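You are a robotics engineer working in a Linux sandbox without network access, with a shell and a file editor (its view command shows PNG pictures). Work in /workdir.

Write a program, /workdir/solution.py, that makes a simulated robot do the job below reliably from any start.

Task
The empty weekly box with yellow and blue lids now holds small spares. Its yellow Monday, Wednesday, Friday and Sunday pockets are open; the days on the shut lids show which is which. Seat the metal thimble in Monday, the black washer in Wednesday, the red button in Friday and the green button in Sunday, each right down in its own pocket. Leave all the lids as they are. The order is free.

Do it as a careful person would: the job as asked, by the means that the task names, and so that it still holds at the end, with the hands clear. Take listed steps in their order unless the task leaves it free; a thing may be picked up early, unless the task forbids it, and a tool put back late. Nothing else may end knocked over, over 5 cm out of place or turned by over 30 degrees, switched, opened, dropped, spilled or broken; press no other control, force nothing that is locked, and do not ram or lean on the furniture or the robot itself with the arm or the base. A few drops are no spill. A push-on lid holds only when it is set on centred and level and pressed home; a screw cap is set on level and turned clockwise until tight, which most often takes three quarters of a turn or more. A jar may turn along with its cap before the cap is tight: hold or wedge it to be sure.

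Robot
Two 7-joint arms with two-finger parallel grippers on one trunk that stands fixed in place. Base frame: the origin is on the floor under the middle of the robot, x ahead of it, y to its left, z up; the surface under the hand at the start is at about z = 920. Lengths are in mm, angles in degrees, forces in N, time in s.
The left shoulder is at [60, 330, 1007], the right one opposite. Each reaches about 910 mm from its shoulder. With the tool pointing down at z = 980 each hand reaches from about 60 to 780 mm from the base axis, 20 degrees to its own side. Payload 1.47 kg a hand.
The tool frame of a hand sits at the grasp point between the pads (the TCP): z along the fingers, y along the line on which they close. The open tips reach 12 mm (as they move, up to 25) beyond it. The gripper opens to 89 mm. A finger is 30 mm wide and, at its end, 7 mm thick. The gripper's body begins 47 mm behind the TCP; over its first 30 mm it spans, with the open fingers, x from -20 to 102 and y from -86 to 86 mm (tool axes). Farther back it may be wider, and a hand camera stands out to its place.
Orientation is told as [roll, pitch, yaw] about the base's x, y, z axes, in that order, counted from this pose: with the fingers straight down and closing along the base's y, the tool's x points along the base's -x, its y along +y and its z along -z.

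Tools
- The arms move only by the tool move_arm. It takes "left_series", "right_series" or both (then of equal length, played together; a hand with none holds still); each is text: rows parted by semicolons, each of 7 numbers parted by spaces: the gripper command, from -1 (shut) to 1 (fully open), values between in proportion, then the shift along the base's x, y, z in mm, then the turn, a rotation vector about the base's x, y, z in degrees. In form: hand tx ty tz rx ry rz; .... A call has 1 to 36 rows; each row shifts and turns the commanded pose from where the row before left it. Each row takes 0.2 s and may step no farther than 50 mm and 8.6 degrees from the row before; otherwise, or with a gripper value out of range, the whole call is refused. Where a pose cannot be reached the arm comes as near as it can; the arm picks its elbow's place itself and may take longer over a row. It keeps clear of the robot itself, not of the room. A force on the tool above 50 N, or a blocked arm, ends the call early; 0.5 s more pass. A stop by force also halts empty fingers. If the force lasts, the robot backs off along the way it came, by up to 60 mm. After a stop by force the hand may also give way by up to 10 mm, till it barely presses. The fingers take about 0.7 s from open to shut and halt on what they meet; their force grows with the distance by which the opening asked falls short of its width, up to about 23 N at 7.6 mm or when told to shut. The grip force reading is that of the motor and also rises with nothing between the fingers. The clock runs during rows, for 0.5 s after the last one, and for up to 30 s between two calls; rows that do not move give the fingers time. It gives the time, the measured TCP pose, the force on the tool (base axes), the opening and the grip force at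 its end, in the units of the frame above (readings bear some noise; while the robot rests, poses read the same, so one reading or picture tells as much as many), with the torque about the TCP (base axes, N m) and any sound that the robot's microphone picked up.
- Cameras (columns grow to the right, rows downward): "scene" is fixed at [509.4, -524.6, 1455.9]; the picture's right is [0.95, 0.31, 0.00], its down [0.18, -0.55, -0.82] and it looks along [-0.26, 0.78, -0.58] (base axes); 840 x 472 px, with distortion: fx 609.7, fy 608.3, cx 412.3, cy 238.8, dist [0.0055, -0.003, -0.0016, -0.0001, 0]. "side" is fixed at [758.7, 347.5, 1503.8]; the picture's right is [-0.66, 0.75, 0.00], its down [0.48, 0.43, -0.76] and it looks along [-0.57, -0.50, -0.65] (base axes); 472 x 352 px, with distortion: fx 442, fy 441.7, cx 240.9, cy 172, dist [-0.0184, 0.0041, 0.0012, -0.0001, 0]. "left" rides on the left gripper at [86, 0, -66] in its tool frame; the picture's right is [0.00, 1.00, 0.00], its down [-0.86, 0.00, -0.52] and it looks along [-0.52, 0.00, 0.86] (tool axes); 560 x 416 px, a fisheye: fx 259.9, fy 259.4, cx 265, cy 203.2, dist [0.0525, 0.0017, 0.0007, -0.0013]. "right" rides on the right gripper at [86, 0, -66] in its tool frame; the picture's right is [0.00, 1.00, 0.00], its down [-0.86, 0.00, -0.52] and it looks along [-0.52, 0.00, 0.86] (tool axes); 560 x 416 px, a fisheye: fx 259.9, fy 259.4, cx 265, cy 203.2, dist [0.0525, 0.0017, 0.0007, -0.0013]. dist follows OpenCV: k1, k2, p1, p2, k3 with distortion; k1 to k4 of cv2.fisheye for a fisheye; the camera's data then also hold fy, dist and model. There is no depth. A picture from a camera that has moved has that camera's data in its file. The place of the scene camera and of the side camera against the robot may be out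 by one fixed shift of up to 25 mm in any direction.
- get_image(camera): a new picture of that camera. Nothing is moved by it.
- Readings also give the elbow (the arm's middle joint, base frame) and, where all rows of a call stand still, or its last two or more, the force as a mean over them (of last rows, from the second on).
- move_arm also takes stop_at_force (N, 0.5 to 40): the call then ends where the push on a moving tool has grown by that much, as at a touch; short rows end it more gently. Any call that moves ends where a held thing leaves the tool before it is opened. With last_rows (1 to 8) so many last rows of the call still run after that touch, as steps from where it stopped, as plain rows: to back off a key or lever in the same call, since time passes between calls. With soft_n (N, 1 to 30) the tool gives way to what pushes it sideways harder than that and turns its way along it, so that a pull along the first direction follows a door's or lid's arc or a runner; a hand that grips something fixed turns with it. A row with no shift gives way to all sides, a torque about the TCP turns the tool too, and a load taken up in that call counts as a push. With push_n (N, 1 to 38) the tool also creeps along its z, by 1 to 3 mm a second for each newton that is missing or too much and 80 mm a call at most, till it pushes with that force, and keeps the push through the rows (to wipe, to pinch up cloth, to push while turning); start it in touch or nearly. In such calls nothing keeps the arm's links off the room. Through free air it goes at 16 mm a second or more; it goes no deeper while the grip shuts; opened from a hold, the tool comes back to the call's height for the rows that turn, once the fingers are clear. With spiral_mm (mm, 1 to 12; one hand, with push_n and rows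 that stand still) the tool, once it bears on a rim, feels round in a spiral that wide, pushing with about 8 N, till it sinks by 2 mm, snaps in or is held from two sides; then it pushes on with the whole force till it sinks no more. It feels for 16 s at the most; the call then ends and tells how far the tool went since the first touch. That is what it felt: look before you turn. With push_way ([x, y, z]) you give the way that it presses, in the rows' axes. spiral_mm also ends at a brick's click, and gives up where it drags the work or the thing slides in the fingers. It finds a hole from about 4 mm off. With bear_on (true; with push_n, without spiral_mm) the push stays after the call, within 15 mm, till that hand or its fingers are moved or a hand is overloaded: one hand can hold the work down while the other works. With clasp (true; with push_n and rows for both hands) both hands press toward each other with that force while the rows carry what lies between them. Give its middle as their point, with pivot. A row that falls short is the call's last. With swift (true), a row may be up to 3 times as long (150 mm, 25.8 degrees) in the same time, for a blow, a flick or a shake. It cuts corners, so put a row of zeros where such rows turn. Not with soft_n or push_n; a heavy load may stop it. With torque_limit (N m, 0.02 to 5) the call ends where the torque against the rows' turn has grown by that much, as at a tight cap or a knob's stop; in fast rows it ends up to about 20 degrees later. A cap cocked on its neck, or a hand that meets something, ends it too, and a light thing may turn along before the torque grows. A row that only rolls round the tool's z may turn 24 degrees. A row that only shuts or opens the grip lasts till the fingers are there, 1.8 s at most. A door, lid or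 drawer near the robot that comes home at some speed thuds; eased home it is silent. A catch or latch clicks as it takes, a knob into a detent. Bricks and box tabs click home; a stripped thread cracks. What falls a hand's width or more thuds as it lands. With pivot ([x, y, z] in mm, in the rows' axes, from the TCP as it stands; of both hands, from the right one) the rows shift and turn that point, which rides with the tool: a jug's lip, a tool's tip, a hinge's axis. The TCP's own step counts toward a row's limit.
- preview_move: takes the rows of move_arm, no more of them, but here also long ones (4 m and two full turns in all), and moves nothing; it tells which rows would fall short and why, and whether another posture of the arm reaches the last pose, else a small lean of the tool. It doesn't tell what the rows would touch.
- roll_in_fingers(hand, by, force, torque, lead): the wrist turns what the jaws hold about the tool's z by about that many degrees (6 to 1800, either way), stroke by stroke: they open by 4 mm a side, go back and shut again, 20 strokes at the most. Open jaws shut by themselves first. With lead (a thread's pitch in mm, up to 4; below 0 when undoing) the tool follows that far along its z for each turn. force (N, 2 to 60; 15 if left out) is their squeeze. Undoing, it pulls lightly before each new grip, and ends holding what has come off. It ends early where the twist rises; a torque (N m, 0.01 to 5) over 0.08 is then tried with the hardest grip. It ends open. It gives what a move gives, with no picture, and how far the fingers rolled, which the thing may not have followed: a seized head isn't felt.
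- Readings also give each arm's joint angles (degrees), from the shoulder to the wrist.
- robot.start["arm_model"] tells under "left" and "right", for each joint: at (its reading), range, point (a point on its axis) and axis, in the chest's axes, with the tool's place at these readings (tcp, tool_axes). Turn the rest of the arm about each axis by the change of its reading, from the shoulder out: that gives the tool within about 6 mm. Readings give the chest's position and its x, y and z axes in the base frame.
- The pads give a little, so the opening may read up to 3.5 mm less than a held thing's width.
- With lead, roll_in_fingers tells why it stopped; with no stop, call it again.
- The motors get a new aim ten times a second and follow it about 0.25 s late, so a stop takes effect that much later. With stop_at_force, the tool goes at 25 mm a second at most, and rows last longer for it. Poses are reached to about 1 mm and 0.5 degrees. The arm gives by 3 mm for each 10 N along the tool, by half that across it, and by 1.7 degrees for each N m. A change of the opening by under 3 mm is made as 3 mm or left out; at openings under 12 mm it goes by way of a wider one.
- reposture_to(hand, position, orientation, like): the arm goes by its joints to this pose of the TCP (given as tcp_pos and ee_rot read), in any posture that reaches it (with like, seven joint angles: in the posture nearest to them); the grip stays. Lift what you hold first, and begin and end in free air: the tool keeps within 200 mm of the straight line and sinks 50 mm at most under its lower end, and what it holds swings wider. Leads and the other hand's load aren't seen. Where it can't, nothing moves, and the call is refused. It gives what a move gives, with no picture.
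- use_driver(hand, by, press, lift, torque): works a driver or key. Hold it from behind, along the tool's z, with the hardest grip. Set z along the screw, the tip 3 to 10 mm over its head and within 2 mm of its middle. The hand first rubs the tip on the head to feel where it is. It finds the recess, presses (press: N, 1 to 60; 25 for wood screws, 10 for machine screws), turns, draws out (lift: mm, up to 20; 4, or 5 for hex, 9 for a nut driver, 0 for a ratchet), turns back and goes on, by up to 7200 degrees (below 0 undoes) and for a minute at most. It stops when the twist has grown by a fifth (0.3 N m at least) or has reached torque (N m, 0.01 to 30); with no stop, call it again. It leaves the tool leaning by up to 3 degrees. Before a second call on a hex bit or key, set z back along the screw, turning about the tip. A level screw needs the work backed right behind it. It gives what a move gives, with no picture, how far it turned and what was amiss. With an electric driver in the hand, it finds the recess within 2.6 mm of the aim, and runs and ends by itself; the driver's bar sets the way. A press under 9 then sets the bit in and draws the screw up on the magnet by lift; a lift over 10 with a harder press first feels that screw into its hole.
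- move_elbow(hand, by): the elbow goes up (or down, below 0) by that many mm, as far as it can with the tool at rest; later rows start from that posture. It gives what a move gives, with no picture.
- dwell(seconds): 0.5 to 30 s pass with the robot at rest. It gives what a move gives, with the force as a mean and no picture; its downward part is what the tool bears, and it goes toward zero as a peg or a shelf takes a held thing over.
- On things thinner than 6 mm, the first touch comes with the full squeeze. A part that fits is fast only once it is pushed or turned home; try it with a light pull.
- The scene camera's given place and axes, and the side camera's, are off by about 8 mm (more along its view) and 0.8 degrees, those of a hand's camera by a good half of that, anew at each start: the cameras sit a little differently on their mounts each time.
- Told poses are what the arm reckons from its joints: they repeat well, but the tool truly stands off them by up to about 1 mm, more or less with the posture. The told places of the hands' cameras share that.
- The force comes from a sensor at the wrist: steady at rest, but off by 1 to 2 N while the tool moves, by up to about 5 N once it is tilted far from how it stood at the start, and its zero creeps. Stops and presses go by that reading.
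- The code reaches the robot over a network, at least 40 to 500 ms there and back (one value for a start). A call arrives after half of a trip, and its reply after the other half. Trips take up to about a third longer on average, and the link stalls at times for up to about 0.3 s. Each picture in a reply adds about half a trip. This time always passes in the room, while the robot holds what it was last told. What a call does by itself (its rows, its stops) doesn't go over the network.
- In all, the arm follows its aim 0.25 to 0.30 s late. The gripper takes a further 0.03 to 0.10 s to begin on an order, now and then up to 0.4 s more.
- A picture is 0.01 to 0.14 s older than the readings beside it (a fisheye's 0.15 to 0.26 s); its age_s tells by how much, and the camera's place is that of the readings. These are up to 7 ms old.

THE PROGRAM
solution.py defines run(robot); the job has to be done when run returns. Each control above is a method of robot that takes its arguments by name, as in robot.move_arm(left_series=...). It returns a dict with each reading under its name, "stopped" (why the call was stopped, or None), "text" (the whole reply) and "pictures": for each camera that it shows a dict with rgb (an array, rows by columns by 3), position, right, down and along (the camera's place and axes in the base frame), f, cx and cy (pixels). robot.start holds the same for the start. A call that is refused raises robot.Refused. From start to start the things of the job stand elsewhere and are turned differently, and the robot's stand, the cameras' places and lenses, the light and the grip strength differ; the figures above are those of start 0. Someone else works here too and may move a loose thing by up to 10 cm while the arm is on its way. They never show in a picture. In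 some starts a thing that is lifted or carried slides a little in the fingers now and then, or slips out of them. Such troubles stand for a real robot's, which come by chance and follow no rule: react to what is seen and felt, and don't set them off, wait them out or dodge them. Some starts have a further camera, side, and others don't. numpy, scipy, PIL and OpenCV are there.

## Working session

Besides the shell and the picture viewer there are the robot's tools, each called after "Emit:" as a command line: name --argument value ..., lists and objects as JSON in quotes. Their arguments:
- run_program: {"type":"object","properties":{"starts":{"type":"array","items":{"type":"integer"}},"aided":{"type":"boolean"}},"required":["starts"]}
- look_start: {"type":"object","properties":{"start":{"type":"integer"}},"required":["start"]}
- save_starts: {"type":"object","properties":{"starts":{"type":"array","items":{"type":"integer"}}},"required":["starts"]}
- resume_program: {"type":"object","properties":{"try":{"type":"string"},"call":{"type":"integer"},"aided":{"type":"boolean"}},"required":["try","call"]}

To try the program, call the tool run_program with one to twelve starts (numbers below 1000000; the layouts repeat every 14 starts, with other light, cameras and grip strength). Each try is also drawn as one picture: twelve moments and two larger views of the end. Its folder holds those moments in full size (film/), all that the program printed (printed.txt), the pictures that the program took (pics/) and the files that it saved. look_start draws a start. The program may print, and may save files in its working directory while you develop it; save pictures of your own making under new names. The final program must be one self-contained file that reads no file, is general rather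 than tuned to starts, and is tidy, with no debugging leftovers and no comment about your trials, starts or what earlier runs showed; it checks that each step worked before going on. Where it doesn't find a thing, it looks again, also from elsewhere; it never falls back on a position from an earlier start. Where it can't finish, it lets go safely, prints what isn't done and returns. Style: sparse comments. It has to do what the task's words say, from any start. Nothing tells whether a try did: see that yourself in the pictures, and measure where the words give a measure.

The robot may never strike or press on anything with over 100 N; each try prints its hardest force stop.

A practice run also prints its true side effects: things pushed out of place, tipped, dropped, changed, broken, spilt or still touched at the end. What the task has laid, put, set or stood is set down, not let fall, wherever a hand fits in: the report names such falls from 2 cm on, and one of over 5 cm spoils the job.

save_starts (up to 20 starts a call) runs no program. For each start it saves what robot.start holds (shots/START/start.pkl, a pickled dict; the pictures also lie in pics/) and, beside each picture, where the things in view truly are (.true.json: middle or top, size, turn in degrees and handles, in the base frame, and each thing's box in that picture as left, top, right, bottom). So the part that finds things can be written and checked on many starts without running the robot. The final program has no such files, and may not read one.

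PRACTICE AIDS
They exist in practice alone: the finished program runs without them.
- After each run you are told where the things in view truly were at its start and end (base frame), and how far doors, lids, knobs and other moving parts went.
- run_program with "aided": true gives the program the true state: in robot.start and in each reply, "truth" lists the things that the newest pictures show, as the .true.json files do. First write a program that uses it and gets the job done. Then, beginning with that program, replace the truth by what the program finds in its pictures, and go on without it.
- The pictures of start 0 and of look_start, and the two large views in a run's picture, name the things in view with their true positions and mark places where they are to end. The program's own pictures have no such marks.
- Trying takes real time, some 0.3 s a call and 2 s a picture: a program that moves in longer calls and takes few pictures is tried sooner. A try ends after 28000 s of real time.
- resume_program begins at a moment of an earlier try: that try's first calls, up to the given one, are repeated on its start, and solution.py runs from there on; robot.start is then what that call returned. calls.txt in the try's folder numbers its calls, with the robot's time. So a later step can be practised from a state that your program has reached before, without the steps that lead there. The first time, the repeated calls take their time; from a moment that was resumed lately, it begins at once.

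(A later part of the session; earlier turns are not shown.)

View /tmp/a.png

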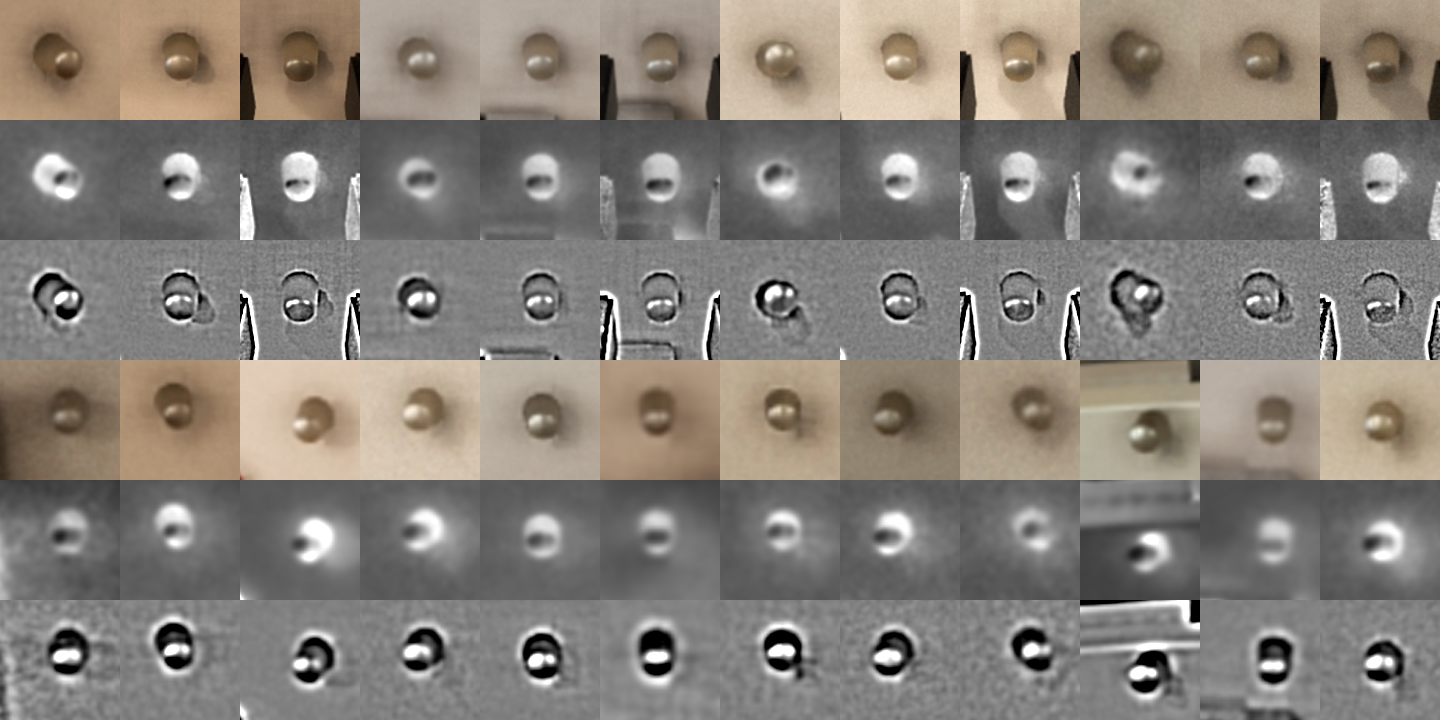

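```bash
cd /workdir && ls dev runs shots && cat dev/vis.py
```

```text
dev:
cal.pkl
common.py
data.py
gather.py
mont.py
t_box.py
t_geo.py
t_geo2.py
t_item.py
t_th.py
t_th2.py
vis.py

runs:
002_start0
003_start0
003_start2
004_start2
005_start1
005_start10
005_start3
005_start8

shots:
0
1
10
11
12
13
2
3
4
5
6
7
8
9
"""Seats a thimble, a washer and two buttons in the open pockets of a weekly pill box.

Lengths are in mm, angles in degrees. The fingers don't fit into a pocket, so each thing is
held at the very fingertips and let go with the tips just above the shut lids.
"""
import math
from collections import namedtuple

import cv2
import numpy as np
from scipy.optimize import least_squares
from scipy.spatial.transform import Rotation

COUNTER_Z = 920.0
UP = np.array([0.0, 0.0, 1.0])


# ---------------------------------------------------------------- shapes

def turn(yaw):
    return Rotation.from_euler("z", yaw, degrees=True).as_matrix()


def unit(v):
    return v / (np.linalg.norm(v, axis=-1, keepdims=True) + 1e-9)


def cuboid(xs, ys, zs):
    return np.array([[x, y, z] for x in xs for y in ys for z in zs], float)


def lathe(*rings):
    angles = np.linspace(0, 2 * np.pi, 32, endpoint=False)
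    return np.array([[r * np.cos(a), r * np.sin(a), h] for r, h in rings for a in angles])


def lid(v, angle):
    plate = cuboid((-41.5, 0.3), (-15.05, 15.05), (-0.85, 0.85))
    return Rotation.from_euler("y", angle, degrees=True).apply(plate) + [-3.0, v, 19.15]


# The box's frame: u runs from the yellow row to the blue row, v from Sunday to Monday, h up from its foot.
# A box pose is x, y, the z of its foot, and yaw.
BOX_HALF = np.array([44.5, 113.0])
POCKET_U, POCKET_FLOOR, SHUT_TOP, OPEN_TOP = -21.0, 2.0, 20.0, 61.0
OPEN_V = {"Monday": 96.0, "Wednesday": 32.0, "Friday": -32.0, "Sunday": -96.0}
SHUT_V = (64.0, 0.0, -64.0)
LIDS = [lid(v, 0) for v in SHUT_V] + [lid(v, 85) for v in OPEN_V.values()]

# colour names the cue that sets a thing off; grip_at is how far above its foot the fingertips take it.
Thing = namedtuple("Thing", "name day colour width height grip_at")
THIMBLE = Thing("thimble", "Monday", "metal", 19.0, 21.0, 9.0)
THINGS = (THIMBLE,
          Thing("black washer", "Wednesday", "black", 22.0, 4.0, 0.5),
          Thing("red button", "Friday", "red", 25.0, 4.0, 0.5),
          Thing("green button", "Sunday", "green", 25.0, 4.0, 0.5))

# Where a thing is: the point under its middle, how well it fitted, and the heading of a thimble on its side.
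Spot = namedtuple("Spot", "point score heading")


def shape_of(thing, heading=None):
    if thing is not THIMBLE:
        return lathe((thing.width / 2, 0), (thing.width / 2, thing.height))
    shape = lathe((9.3, 0), (7.6, 15), (6.0, 18.5), (3.0, 20.6))
    if heading is None:
        return shape
    shape = Rotation.from_euler("yz", [96, heading], degrees=True).apply(shape - 10 * UP)
    return shape - shape[:, 2].min() * UP


def to_room(box, points):
    return np.asarray(points, float) @ turn(box[3]).T + box[:3]


def to_box(box, points):
    return (np.asarray(points, float) - box[:3]) @ turn(box[3])


def pocket_of(box, thing):
    return to_room(box, [POCKET_U, OPEN_V[thing.day], POCKET_FLOOR])


# A finger, piece by piece: from and to which height above its tip, and how thick.
FINGER = ((0, 20, 7), (20, 42, 11), (42, 54, 20), (54, 80, 33))
FINGER_HALF_WIDTH = 15.0


def tip_reach(opening):
    """How far the fingertips stand beyond the TCP; their linkage swings them out as they shut."""
    return math.sqrt(55.0 ** 2 - (opening / 2 - 8.9) ** 2) - 30.0


# ---------------------------------------------------------------- pictures

def sample(image, px):
    flat = px.astype(np.float32).reshape(-1, px.shape[-2], 2)
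    return cv2.remap(image, flat, None, cv2.INTER_LINEAR, borderValue=0).reshape(px.shape[:-1] + image.shape[2:])


def level_grid(centre, half, z, step):
    xs, ys = (c + np.arange(-h, h + step / 2, step) for c, h in zip(centre, half))
    return np.stack(np.meshgrid(xs, ys, [z], indexing="ij"), -1)[:, :, 0]


def masked_mean(image, shown, area):
    """The mean of what is shown under the area laid on each pixel, and which share of it is shown."""
    kernel = area.astype(np.float32) / area.sum()
    share = cv2.filter2D(shown, -1, kernel, borderType=cv2.BORDER_CONSTANT)
    total = cv2.filter2D(image * shown, -1, kernel, borderType=cv2.BORDER_CONSTANT)
    return total / np.maximum(share, 0.05), share


def ramp(image, low, high):
    return np.clip((image - low) / (high - low), 0, 1).astype(np.float32)


class View:
    """A hand camera's picture. mount corrects the camera's told place: a shift and a turn in its own axes."""

    def __init__(self, picture, mount, tcp, tool_axes, opening):
        self.told_position = np.array(picture["position"], float)
        self.told_axes = np.array([picture["right"], picture["down"], picture["along"]], float)
        self.focal = np.array([picture["f"], picture["fy"]])
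        self.centre = np.array([picture["cx"], picture["cy"]])
        self.dist = picture["dist"]
        self.tcp, self.tool_axes, self.opening = tcp, tool_axes, opening
        self.rgb = cv2.GaussianBlur(picture["rgb"].astype(np.float32), (0, 0), 0.7)
        r, g, b = np.moveaxis(self.rgb, 2, 0)
        self.yellow = cv2.morphologyEx((np.minimum(r, g) - b) / (g + b + 40), cv2.MORPH_CLOSE, np.ones((5, 5)))
        self.blue = (b - r) / (r + b + 40)
        self.set_mount(mount)
        self.mask_gripper()

    def set_mount(self, mount):
        self.position = self.told_position + mount[:3] @ self.told_axes
        self.axes = Rotation.from_rotvec(mount[3:], degrees=True).as_matrix() @ self.told_axes

    def project(self, points):
        q = (points - self.position) @ self.axes.T
        r = np.hypot(q[..., 0], q[..., 1]) + 1e-9
        angle = np.minimum(np.arctan2(r, q[..., 2]), 1.5)
        bent = angle * np.polyval([*self.dist[::-1], 1.0], angle ** 2)
        return q[..., :2] * (bent / r)[..., None] * self.focal + self.centre

    def mask_gripper(self):
        """shown is 1 where the picture shows the room, 0 on the gripper and outside the lens's circle."""
        mask = np.zeros(self.rgb.shape[:2], np.uint8)
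        cv2.circle(mask, tuple(int(c) for c in self.centre), int(1.12 * self.focal[0]), 1, -1)
        mask[int(0.86 * len(mask)):] = 0
        tip, half = tip_reach(self.opening), self.opening / 2
        for low, high, thick in FINGER:
            for side in (-1, 1):
                piece = cuboid((-FINGER_HALF_WIDTH, FINGER_HALF_WIDTH), (side * half, side * (half + thick)),
                               (tip - low, tip - high))
                px = self.project(self.tcp + piece @ self.tool_axes.T)
                cv2.fillConvexPoly(mask, cv2.convexHull(px.round().astype(np.int32)), 0)
        self.shown = cv2.erode(mask, np.ones((5, 5)), borderValue=0).astype(np.float32)

    def shows(self, px):
        return (sample(self.shown, px) > 0.9).astype(np.float32)

    def cues(self, near):
        """Colour cues, balanced on the counter's colour round a point."""
        px = self.project(level_grid(near, (130, 130), near[2], 5))
        colours = sample(self.rgb, px)[self.shows(px) > 0]
        if len(colours) < 50:
            colours = self.rgb[self.shown > 0]
        bright = colours[colours.sum(1) >= np.percentile(colours.sum(1), 35)]
        r, g, b = np.moveaxis(self.rgb / np.median(bright, 0), 2, 0)
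        total = r + g + b + 0.15
        light = np.log(total / 3.15)
        tint = (np.maximum(np.maximum(r, g), b) - np.minimum(np.minimum(r, g), b)) / total
        return {"red": (r - np.maximum(g, b)) / total / 0.4, "green": (g - np.maximum(r, b)) / total / 0.15,
                "black": -light, "metal": -light / 0.25, "light": light, "tint": tint,
                "counter": ramp(-tint, -0.11, -0.06) * ramp(light, -1.0, -0.7)}


# ---------------------------------------------------------------- finding the box

def lid_outlines(view, box):
    """Points on the yellow lids' silhouettes: box-frame places, outward pixel normals, lid numbers."""
    eye = to_box(box, view.position)
    hulls = [cv2.convexHull(view.project(to_room(box, corners)).astype(np.float32)) for corners in LIDS]
    found = []
    for number, corners in enumerate(LIDS):
        middle = corners.mean(0)
        faces = {(bit, on): corners[[i for i in range(8) if i & bit == on]].mean(0)
                 for bit in (1, 2, 4) for on in (0, bit)}
        facing = {key: (face - middle) @ (eye - face) > 0 for key, face in faces.items()}
        for i, bit in ((i, bit) for i in range(8) for bit in (2, 4) if not i & bit):
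            if sum(facing[other, i & other] for other in (1, 2, 4) if other != bit) != 1:
                continue
            points = np.linspace(corners[i], corners[i | bit], 11)[1:-1]
            px = view.project(to_room(box, points))
            normals = unit(np.gradient(px, axis=0))[:, ::-1] * [1, -1]
            normals *= np.sign((px[4] - view.project(to_room(box, middle))) @ normals[4])
            for point, outside, normal in zip(points, px + 2 * normals, normals):
                if all(cv2.pointPolygonTest(hull, tuple(outside), True) < -4
                       for other, hull in enumerate(hulls) if other != number):
                    found.append((*point, *normal, number))
    found = np.array(found).reshape(-1, 6)
    return found[:, :3], found[:, 3:5], found[:, 5].astype(int)


Edges = namedtuple("Edges", "points px normals tried hit")


def lid_edges(view, box, reach):
    """Looks up to reach pixels across the lids' outlines for the end of the yellow. tried and hit count by lid."""
    points, normals, numbers = lid_outlines(view, box)
    if not len(points):
        return Edges(points, normals, normals, np.zeros(len(LIDS)), np.zeros(len(LIDS)))
    px = view.project(to_room(box, points))
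    offsets = np.arange(-reach - 1.5, reach + 1.6, 0.5)
    lines = px[:, None] + offsets[:, None] * normals[:, None]
    tried = view.shows(lines).min(1) > 0
    profile = sample(view.yellow, lines)
    fall = profile[:, :-4] - profile[:, 4:]
    best = fall[:, 1:-1].argmax(1) + 1
    before, peak, after = (fall[np.arange(len(px)), best + k] for k in (-1, 0, 1))
    hit = tried & (peak > 0.055) & (peak >= before) & (peak >= after)
    offset = offsets[best + 2] + 0.25 * (after - before) / (2 * peak - before - after + 1e-6)
    counts = (np.bincount(numbers[which], minlength=len(LIDS)) for which in (tried, hit))
    return Edges(points[hit], (px + offset[:, None] * normals)[hit], normals[hit], *counts)


def edge_misses(view, box, edges):
    return ((view.project(to_room(box, edges.points)) - edges.px) * edges.normals).sum(1)


def fit_box(view, box, reaches=(8, 4, 2.5), free_height=False):
    """Draws a box pose onto the lids' edges. Gives None unless all the lids in sight then fit."""
    box = np.array(box, float)
    stiffness = np.array([0.02, 0.02, 0.02 if free_height else 30.0, 0.05])
    for reach in reaches:
        edges = lid_edges(view, box, reach)
        if len(edges.px) < 30:
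            return None
        box = box + least_squares(lambda d: np.r_[edge_misses(view, box + d, edges), d * stiffness],
                                  np.zeros(4), loss="soft_l1", f_scale=0.5).x
    edges = lid_edges(view, box, reaches[-1])
    in_sight = edges.tried >= 12
    fits = (in_sight.sum() >= 3 and edges.hit.sum() >= 0.7 * edges.tried.sum()
            and (edges.hit >= 0.3 * edges.tried)[in_sight].all()
            and np.median(np.abs(edge_misses(view, box, edges))) < 1.0)
    return box if fits else None


def rough_box(view, foot_z):
    """The best match, at any yaw, for three shut yellow lids beside a blue row; None if there is none."""
    step = 3.0
    grid = level_grid((520, 0), (330, 510), foot_z + SHUT_TOP, step)
    px = view.project(grid)
    shown = view.shows(px)
    yellow, blue = ramp(sample(view.yellow, px), 0.13, 0.25), ramp(sample(view.blue, px), -0.02, 0.08)
    patch = level_grid((0, 0), (150, 150), 0, step)
    best, best_score = None, 0.12
    for yaw in range(-180, 180, 5):
        u, v, _ = np.moveaxis(patch @ turn(yaw), 2, 0)
        row = (np.abs(u + 23.5) < 19) & (np.abs(v) < 144)
        shut = row & (np.min([np.abs(v - at) for at in SHUT_V], 0) < 15)
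        on_lids, share = masked_mean(yellow, shown, shut)
        between = masked_mean(yellow, shown, row & ~shut & (u < -18))[0]
        behind = masked_mean(blue, shown, (np.abs(u - 24) < 20) & (np.abs(v) < BOX_HALF[1]))[0]
        score = np.maximum(on_lids - 0.7 * between, 0) * np.minimum(behind, 0.6) * np.minimum(share + 0.3, 1)
        at = np.unravel_index(score.argmax(), score.shape)
        if score[at] > best_score:
            best, best_score = np.array([*grid[at][:2], foot_z, yaw]), score[at]
    return best


def find_box(view, foot_z, free_height=False):
    rough = rough_box(view, foot_z)
    return None if rough is None else fit_box(view, rough, (8, 6, 4, 3), free_height)


def calibrate(views, boxes):
    """The camera's mount and the box's pose that explain all the views together, or None if none do."""
    edges = [lid_edges(view, box, 4) for view, box in zip(views, boxes)]

    def misses(x):
        for view in views:
            view.set_mount(x[:6])
        return np.concatenate([edge_misses(view, x[6:], e) for view, e in zip(views, edges)]
                              + [x[:3] / 10, x[3:6]])

    x = np.r_[np.zeros(6), boxes[0]]
    for _ in range(2):
        x = least_squares(misses, x, loss="soft_l1", f_scale=0.5).x
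        worst = np.percentile(np.abs(misses(x)), 80)
        for view in views:
            view.mask_gripper()
        edges = [lid_edges(view, x[6:], 3) for view in views]
    if worst > 1.5 or any(e.hit.sum() < 0.6 * e.tried.sum() for e in edges):
        return None
    return x[:6], x[6:]


# ---------------------------------------------------------------- finding the things

def outline(view, points, count=48):
    """Evenly spaced pixels on a convex shape's silhouette, and their outward normals."""
    hull = cv2.convexHull(view.project(points).astype(np.float32))[:, 0]
    ring = np.vstack([hull, hull[:1]])
    length = np.r_[0, np.cumsum(np.linalg.norm(np.diff(ring, axis=0), axis=1))]
    at = np.linspace(0, length[-1], count, endpoint=False)
    px = np.stack([np.interp(at, length, ring[:, k]) for k in (0, 1)], 1)
    normals = unit(np.roll(px, -1, 0) - np.roll(px, 1, 0))[:, ::-1] * [1, -1]
    return px, normals * np.sign(((px - px.mean(0)) * normals).sum())


def fit_shape(view, cue, shape, point, reach):
    """Slides a shape on its level till the cue drops best across its silhouette. Gives its point and a score to 1."""
    point, score = np.array(point, float), 0.0
    for span, step in ((reach, 1.0), (1.0, 0.25)):
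        shifts = level_grid((0, 0), (span, span), 0, step).reshape(-1, 3)
        middle = point + shape.mean(0)
        px, normals = outline(view, point + shape)
        px = px + (view.project(middle + shifts) - view.project(middle))[:, None]
        inner, outer = px - 1.5 * normals, px + 1.5 * normals
        shown = view.shows(inner) * view.shows(outer)
        drop = np.tanh(2 * (sample(cue, inner) - sample(cue, outer)))
        scores = (drop * shown).sum(1) / np.maximum(shown.sum(1), 0.5 * len(normals))
        point, score = point + shifts[scores.argmax()], scores.max()
    return point, float(score)


def fit_thing(view, cue, thing, point, reach):
    spot = Spot(*fit_shape(view, cue, shape_of(thing), point, reach), None)
    if thing is THIMBLE:
        lying = max((Spot(*fit_shape(view, cue, shape_of(thing, heading), spot.point, 5), heading)
                     for heading in range(0, 360, 20)), key=lambda s: s.score)
        if lying.score > spot.score + 0.08:
            return lying
    return spot


def looks_like(view, cues, thing, spot):
    """Whether the colours within the fitted silhouette are the thing's."""
    px, _ = outline(view, spot.point + shape_of(thing, spot.heading))
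    px = px.mean(0) + np.linspace(0.1, 0.8, 8)[:, None, None] * (px - px.mean(0))
    shown = view.shows(px) > 0
    if shown.mean() < 0.5:
        return False
    inside = {name: sample(cue, px)[shown] for name, cue in cues.items()}
    light, tint = np.median(inside["light"]), np.median(inside["tint"])
    if thing.colour == "metal":
        sheen = np.percentile(inside["light"], 98) - np.percentile(inside["light"], 20)
        return light > -1.0 and tint < 0.11 and sheen > 0.17
    if thing.colour == "black":
        return light < -1.1 and tint < 0.12
    return np.percentile(inside[thing.colour], 30) > 0.6


def on_box(box, points, margin=0.0):
    return (np.abs(to_box(box, points)[..., :2]) < BOX_HALF + margin).all(-1)


def find_thing(view, thing, box, centre, half):
    """The thing's best match on the counter within half of centre, or None."""
    step, radius = 1.5, thing.width / 2
    cues = view.cues(np.array([*centre[:2], box[2]]))
    cue = cues[thing.colour]
    grid = level_grid(centre, np.add(half, 25), box[2] + 0.6 * thing.height, step)
    px = view.project(grid)
    shown = view.shows(px)
    hull = cv2.convexHull(view.project(to_room(box, cuboid((-41, 41), (-113, 113), (0, SHUT_TOP)))).astype(np.int32))
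    boxed = sample(cv2.fillConvexPoly(np.zeros_like(view.shown), hull, 1), px)
    if thing is THIMBLE:
        flat = sample(cues["light"], px)
        smooth = cv2.medianBlur((ramp(flat, -1.5, 0.5) * 255).astype(np.uint8), 31) / 127.5 - 1.5
        strength = ramp(np.abs(flat - smooth), 0.03, 0.2)
    else:
        strength = ramp(sample(cue, px), *((0.8, 1.3) if thing.colour == "black" else (0.3, 0.8)))
    distance = np.linalg.norm(level_grid((0, 0), (30, 30), 0, step), axis=2)
    ring = (distance > radius + 5) & (distance < radius + 12)
    inside, share = masked_mean(strength * (1 - boxed), shown, distance < radius - 1)
    around = masked_mean(strength, shown * (1 - boxed), ring)[0]
    bare = masked_mean(sample(cues["counter"], px), shown * (1 - boxed), ring)[0]
    promise = (inside - around) * (bare > 0.6) * (share > 0.6)
    peaks = np.argwhere((promise == cv2.dilate(promise, np.ones((11, 11)))) & (promise > 0.2))
    spots = []
    for at in sorted(map(tuple, peaks), key=lambda at: -promise[at])[:6]:
        spot = fit_thing(view, cue, thing, [*grid[at][:2], box[2]], 7)
        if spot.score > 0.5 and looks_like(view, cues, thing, spot):
            spots.append((spot.score + 0.5 * bare[at] + 0.5 * promise[at], spot))
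    return max(spots, key=lambda s: s[0])[1] if spots else None
```

```bash
cd /workdir/dev && cat gather.py && cat common.py data.py mont.py t_box.py t_item.py
```

```text
import numpy as np, pickle, math
from scipy.spatial.transform import Rotation as Rot

LOG=[]
OUT=open('out.txt','w')
def say(*a): print(*a,file=OUT,flush=True)
class R:
    def __init__(s, robot):
        s.r=robot; s.last=robot.start; s.g={'left':1.0,'right':1.0}; s.truth={}
        s.cmd={h:np.array(robot.start[h+'_tcp_pos']) for h in s.g}
        s.rot={h:Rot.from_euler('xyz',robot.start[h+'_ee_rot'],degrees=True) for h in s.g}
        s.note(robot.start,'start','right')
    def note(s,rep,tag,h):
        s.last=rep
        for t in rep.get('truth',[]): s.truth[t['name']]=t
        LOG.append((tag,h,dict(rep),dict(s.truth)))
        if not tag.startswith('pic'): say(tag,h, rep.get('time_s'), rep.get(h+'_tcp_pos'),'err',(np.array(rep[h+'_tcp_pos'])-s.cmd[h]).round(1), rep.get(h+'_ee_rot'), 'F',rep.get(h+'_force'),'w',rep.get(h+'_width'),rep.get(h+'_finger_force'),(rep['stopped'] or '')[:60],list(rep.get('pictures',{})))
    def go(s,h,p=None,yaw=None,w=None,step=40,tag='go',still=0,pitch=0,**kw):
        p0=s.cmd[h]; R0=s.rot[h]
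        p=p0 if p is None else np.array(p,float)
        R1=R0 if yaw is None else Rot.from_euler('xyz',[0,pitch,yaw],degrees=True)
        rv=(R1*R0.inv()).as_rotvec(degrees=True)
        if w is not None: s.g[h]=w/88.8*2-1
        d=p-p0
        n=max(1,math.ceil(np.linalg.norm(d)/step),math.ceil(np.linalg.norm(rv)/8))
        rows=[[s.g[h],*(d/n),*(rv/n)]]*n+[[s.g[h],0,0,0,0,0,0]]*still
        rep=s.r.move_arm(**{h+'_series':';'.join(' '.join('%.4f'%v for v in r) for r in rows)},**kw)
        s.cmd[h]=p; s.rot[h]=R1
        if rep['stopped'] and np.linalg.norm(d)>0:
            u=d/np.linalg.norm(d); s.cmd[h]=p0+u*((np.array(rep[h+'_tcp_pos'])-p0)@u)
        if np.linalg.norm(s.cmd[h]-rep[h+'_tcp_pos'])>3: print('RESYNC',rep['text'].split('\n')[-1]); s.cmd[h]=np.array(rep[h+'_tcp_pos'])
        s.note(rep,tag,h); return rep
    def pic(s,h,tag):
        s.note({**s.last,**s.r.get_image(camera=h)},'pic_'+tag,h)

JOB=[('thimble','monday'),('tap washer','wednesday'),('red coat button','friday'),('green coat button','sunday')]
def run(robot):
    r=R(robot)
    try:
        T=r.truth
        for h,other,sg,jobs in (('left','right',1,JOB[:2]),('right','left',-1,JOB[2:])):
            r.go(other,[300,-sg*380,1150],0,w=88.8)
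            c=(np.array(T['friday morning cell']['top'])+T['wednesday morning cell']['top'])/2
            if h=='left':
                for q in ([618,-20,1105],[600,-100,950],[500,0,950]):
                    p=robot.preview_move(left_series='1 %.1f %.1f %.1f 0 0 0'%tuple(np.array(q)-r.cmd[h])); print('PREVIEW',{k:v for k,v in p.items() if k!='truth'})
            r.go(h,[c[0]-30,c[1]+sg*60,1100],0,still=1); r.pic(h,'survey')
            r.go(h,[c[0]-10,c[1]+sg*20,1020],30*sg*-1,still=1); r.pic(h,'cal')
            r.go(h,[c[0]-10,c[1]+sg*20,1020],60*sg,still=1); r.pic(h,'cal')
            r.go(h,[c[0]-30,c[1]+sg*20,1030],0,pitch=-20,still=1); r.pic(h,'cal')
            for name,day in jobs:
              for attempt in range(3):
                b=np.array(T[name]['centre'])
                if name=='thimble':
                    r.go(h,[b[0]+60,b[1],1020],0,w=88.8,still=1); r.pic(h,'above')
                r.go(h,[b[0]-6,b[1],1020],0,w=38,still=1); r.pic(h,'hover')
                b=np.array(T[name]['centre'])
                r.go(h,[b[0]-6,b[1],975],0,still=1); r.pic(h,'low')
                b=np.array(T[name]['centre']); c=np.array(T[day+' morning cell']['top'])
                if b[2]>935: break
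                r.go(h,[b[0]-6,b[1],948],0,step=15)
                r.go(h,[b[0]-6,b[1],940],0,step=1,stop_at_force=2.5,tag='touch')
                zt=r.cmd[h][2]
                up=8 if name=='thimble' else 1.0
                r.go(h,r.cmd[h]+[0,0,up],0)
                r.go(h,w=5,tag='close')
                r.go(h,r.cmd[h]+[0,0,15],0,still=1,tag='lift'); r.pic(h,'held')
                z=zt+24+up
                r.go(h,[r.cmd[h][0],r.cmd[h][1],z+12],tag='lift')
                r.go(h,[c[0]-70,r.cmd[h][1],z+12],tag='carry',step=30)
                r.go(h,[c[0]-70,c[1],z+12],tag='carry',step=30)
                r.go(h,[c[0]-60,c[1],z],0,still=1,tag='front'); r.pic(h,'front')
                if r.last[h+'_width']>12:
                    r.go(h,[c[0]-7,c[1],z],0,still=1,step=20,tag='over'); r.pic(h,'over')
                if r.last[h+'_width']<12:
                    print('LOST',name,r.truth[name]); r.go(h,r.cmd[h]+[-30,0,0]);r.go(h,r.cmd[h]+[0,0,100],w=88); r.pic(h,'lost'); print(r.truth[name]); continue
                r.go(h,[c[0]-7,c[1],zt+22.3+(1.5 if name=='thimble' else 0)],0,step=1,stop_at_force=2,tag='down')
                r.go(h,w=r.last[h+'_width']+6,tag='open')
                r.go(h,r.cmd[h]+[-5,0,55],0,tag='up')
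                r.go(h,[c[0]+40,c[1],1020],0,w=88.8,still=1,tag='look'); r.pic(h,'check')
                print('RESULT',r.truth[name],r.truth[day+' morning cell'])
                break
            r.go(h,r.cmd[h]+[-60,0,30])
    finally:
        pickle.dump(LOG,open('log.pkl','wb'))
from data import *
import importlib,sys,os
sys.path.insert(0,'/workdir')
V=importlib.import_module(os.environ.get('MOD','vis'))
def mkview(e,mount=np.zeros(6)):
    h=e['hand']; R=Rot.from_euler('xyz',e['rep'][h+'_ee_rot'],degrees=True).as_matrix()@np.diag([-1,1,-1])
    return V.View(e['pic'],mount,np.array(e['rep'][h+'_tcp_pos']),R,e['rep'][h+'_width'])
def truebox(T):
    c=(np.array(T['monday morning cell']['top'])+T['sunday morning cell']['top'])/2
    return np.array([c[0]+21,c[1],920,0.])
TN={'thimble':'thimble','black washer':'tap washer','red button':'red coat button','green button':'green coat button'}
np.set_printoptions(precision=1,suppress=True,linewidth=200)
import pickle,glob,json,numpy as np
from scipy.spatial.transform import Rotation as Rot
def runlog(d):
    L=pickle.load(open(d+'/log.pkl','rb'))
    out=[]
    for i,(tag,h,rep,T) in enumerate(L):
        if tag.startswith('pic_'): out.append(dict(i=i,tag=tag[4:],hand=h,rep=rep,pic=rep['pictures'][h],truth=T,run=d))
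    return out
def shot(s):
    st=pickle.load(open(f'/workdir/shots/{s}/start.pkl','rb'))
    T={}
    for f in glob.glob(f'/workdir/shots/{s}/pics/*.true.json'):
        for t in json.load(open(f))['things']: T[t['name']]=t
    return st,T
def proj(p,P):
    A=np.array([p['right'],p['down'],p['along']]); q=(np.array(P,float)-p['position'])@A.T
    r=np.hypot(q[0],q[1]); t=np.arctan2(r,q[2]); k=p['dist']
    d=t*(1+k[0]*t**2+k[1]*t**4+k[2]*t**6+k[3]*t**8)
    return np.array([p['cx']+p['f']*d*q[0]/r,p['cy']+p['fy']*d*q[1]/r])
RUNS=['/workdir/runs/004_start2']+sorted(glob.glob('/workdir/runs/005_start*'))
import pickle,sys,cv2,numpy as np
def montage(ims,n,out,scale=1):
    h,w=ims[0].shape[:2]
    M=np.zeros((h*((len(ims)+n-1)//n),w*n,3),np.uint8)
    for i,im in enumerate(ims): M[i//n*h:i//n*h+h,i%n*w:i%n*w+w]=im
    if scale!=1: M=cv2.resize(M,None,fx=scale,fy=scale,interpolation=cv2.INTER_CUBIC)
    cv2.imwrite(out,M[...,::-1])
if __name__=='__main__':
    L=pickle.load(open(sys.argv[1]+'/log.pkl','rb'))
    ims=[]
    for i in map(int,sys.argv[3:]):
        tag,h,rep,T=L[i]
        im=rep['pictures'][h]['rgb'].copy()
        cv2.putText(im,f'{i} {tag}',(150,15),0,.5,(0,255,255),1)
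        ims.append(im)
    montage(ims,int(sys.argv[2]),'/tmp/a.png')
from common import *
import time
cal={}
for d in RUNS[1:]:
    D=runlog(d)
    for h in ('left','right'):
        E=[e for e in D if e['hand']==h and e['tag'] in('survey','cal')]
        tb=truebox(E[0]['truth']); Vs=[mkview(e) for e in E]
        t=time.time(); B=[V.find_box(v,920,True) for v in Vs]; t1=time.time()
        print(d[-7:],h,[None if b is None else b-tb for b in B],round(t1-t,1))
        ok=[i for i,b in enumerate(B) if b is not None]
        c=V.calibrate([Vs[i] for i in ok],[B[i] for i in ok]); cal[d,h]=c
        print('   ',c and (c[0],c[1]-tb),round(time.time()-t1,1))
        if c is None: continue
        s=''
        for e in D:
            if e['hand']==h and e['tag'] in('front','over','check'):
                b=V.fit_box(mkview(e,c[0]),c[1]); s+=' %s %s'%(e['tag'][0],None if b is None else (b-c[1])[[0,1,3]])
        print('   ',s)
pickle.dump(cal,open('cal.pkl','wb'))
for s in range(14):
    st,T=shot(s); tb=truebox(T); o=[]
    for h in ('left','right'):
        b=V.rough_box(mkview(dict(hand=h,rep=st,pic=st['pictures'][h])),920); o.append(None if b is None else b-tb)
    print(s,o)
from common import *
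import time
cal=pickle.load(open('cal.pkl','rb'))
for d in RUNS[1:]:
    D=runlog(d)
    for e in D:
        c=cal[d,e['hand']]; v=mkview(e,c[0])
        if e['tag']=='front':
            ed=V.lid_edges(v,c[1],2.5); print(d[-7:],e['i'],'front',ed.tried,ed.hit,np.median(abs(V.edge_misses(v,c[1],ed))).round(2))
for d in RUNS[1:]:
    D=runlog(d)
    for e in D:
        c=cal[d,e['hand']]; v=mkview(e,c[0]); box=c[1]
        if e['tag'] in ('survey',):
            s='';t0=time.time()
            for th in V.THINGS:
                P=np.array(e['truth'][TN[th.name]]['centre'])
                sp=V.find_thing(v,th,box,box[:2]-[50,0],(220,400))
                s+=' | '+th.name[:3]+(' [in]' if V.on_box(box,P) else '')+(' None' if sp is None else ' %s %.2f %s'%((sp.point-P)[:2],sp.score,sp.heading))
            print(d[-7:],e['i'],e['tag'],s,round(time.time()-t0,1))
        if e['tag'] in ('above','hover','low'):
            th=min(V.THINGS,key=lambda th:np.linalg.norm((np.array(e['truth'][TN[th.name]]['centre'])-v.tcp-([-60,0,0] if e['tag']=='above' else 0))[:2]))
            P=np.array(e['truth'][TN[th.name]]['centre'])
            sp=V.find_thing(v,th,box,P[:2],(120,120))
            print('    ',e['i'],e['tag'],th.name[:3],' None' if sp is None else ' %s %.2f %s'%((sp.point-P)[:2],sp.score,sp.heading),end=';\n' if e['tag']=='low' else ';')
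```

View /workdir/start0/pics/000_scene.png

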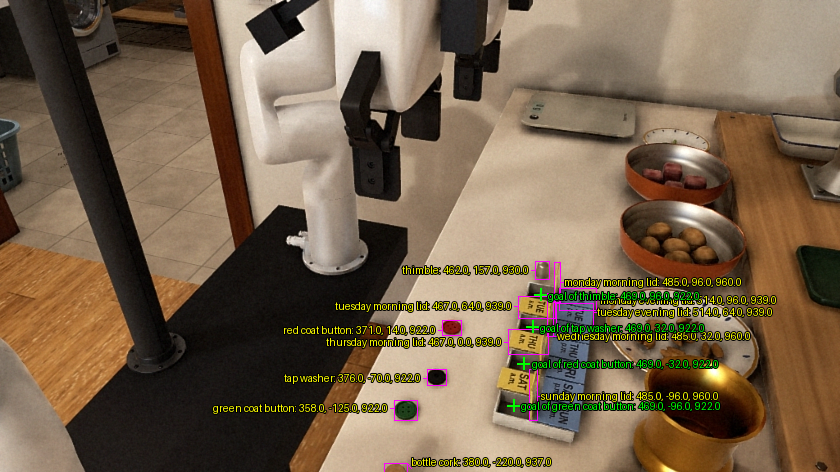

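```bash
cd /workdir/dev && cat t_th2.py; cat ../summ.py; python3 ../summ.py | head -80; nproc
```

```text
from common import *
from mont import montage
import cv2
cal=pickle.load(open('cal.pkl','rb'))
rows=[[],[],[]]
def add(v,rgb,P):
    u=v.project(P+[0,0,10]); half=30*260/np.linalg.norm(P-v.position); k=60/half
    M=np.array([[k,0,60-k*u[0]],[0,k,60-k*u[1]]])
    W=lambda x:cv2.warpAffine(x,M,(120,120),flags=cv2.INTER_CUBIC)
    rows[0].append(W(rgb))
    f=cv2.GaussianBlur(rgb.astype(np.float32),(0,0),1.0)+5
    w=W(np.log((f[...,0]+f[...,1])/2/f[...,2])); w-=np.median(w)
    rows[1].append(np.dstack([(100+w*700).clip(0,255).astype(np.uint8)]*3))
    l=np.log(v.rgb.sum(2)+10); l=W(l-cv2.GaussianBlur(l,(0,0),2.0))
    rows[2].append(np.dstack([(128+l*1000).clip(0,255).astype(np.uint8)]*3))
out=[]
for d in RUNS[1:]:
    D=runlog(d)
    for e in D[:7]:
        if e['tag'] not in ('survey','hover','low'): continue
        c=cal[d,e['hand']]; v=mkview(e,c[0]); box=c[1]
        P=np.array(e['truth']['thimble']['centre'])+(box-truebox(e['truth']))[:3]; P[2]=box[2]
        add(v,e['pic']['rgb'],P)
out+=sum(rows,[]); rows=[[],[],[]]
for s in range(12):
    st,T=shot(s); P=np.array(T['thimble']['centre'])-[0,0,10]
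    add(mkview(dict(hand='left',rep=st,pic=st['pictures']['left'])),st['pictures']['left']['rgb'],P)
out+=sum(rows,[])
montage(out,12,'/tmp/a.png')
import json,glob,pickle,sys
for s in map(int,sys.argv[1:]):
    T={}
    for f in glob.glob(f'shots/{s}/pics/*.true.json'):
        for t in json.load(open(f))['things']:
            T[t['name']]=t
    st=pickle.load(open(f'shots/{s}/start.pkl','rb'))
    print('==',s,list(st['pictures']),st['left_tcp_pos'],st['right_tcp_pos'],st['left_ee_rot'],st['chest position'], st['pictures']['scene']['position'])
    for n,t in T.items():
        if 'lid' in n and 'pivot' in t:
            if n.startswith('monday'): print('   ',n,t['centre'],t['pivot'],t['now'],t['handles'])
            continue
        print('   ',n,t.get('centre',t.get('top')),t.get('size'),t.get('yaw'),t.get('tilt'))
2
```

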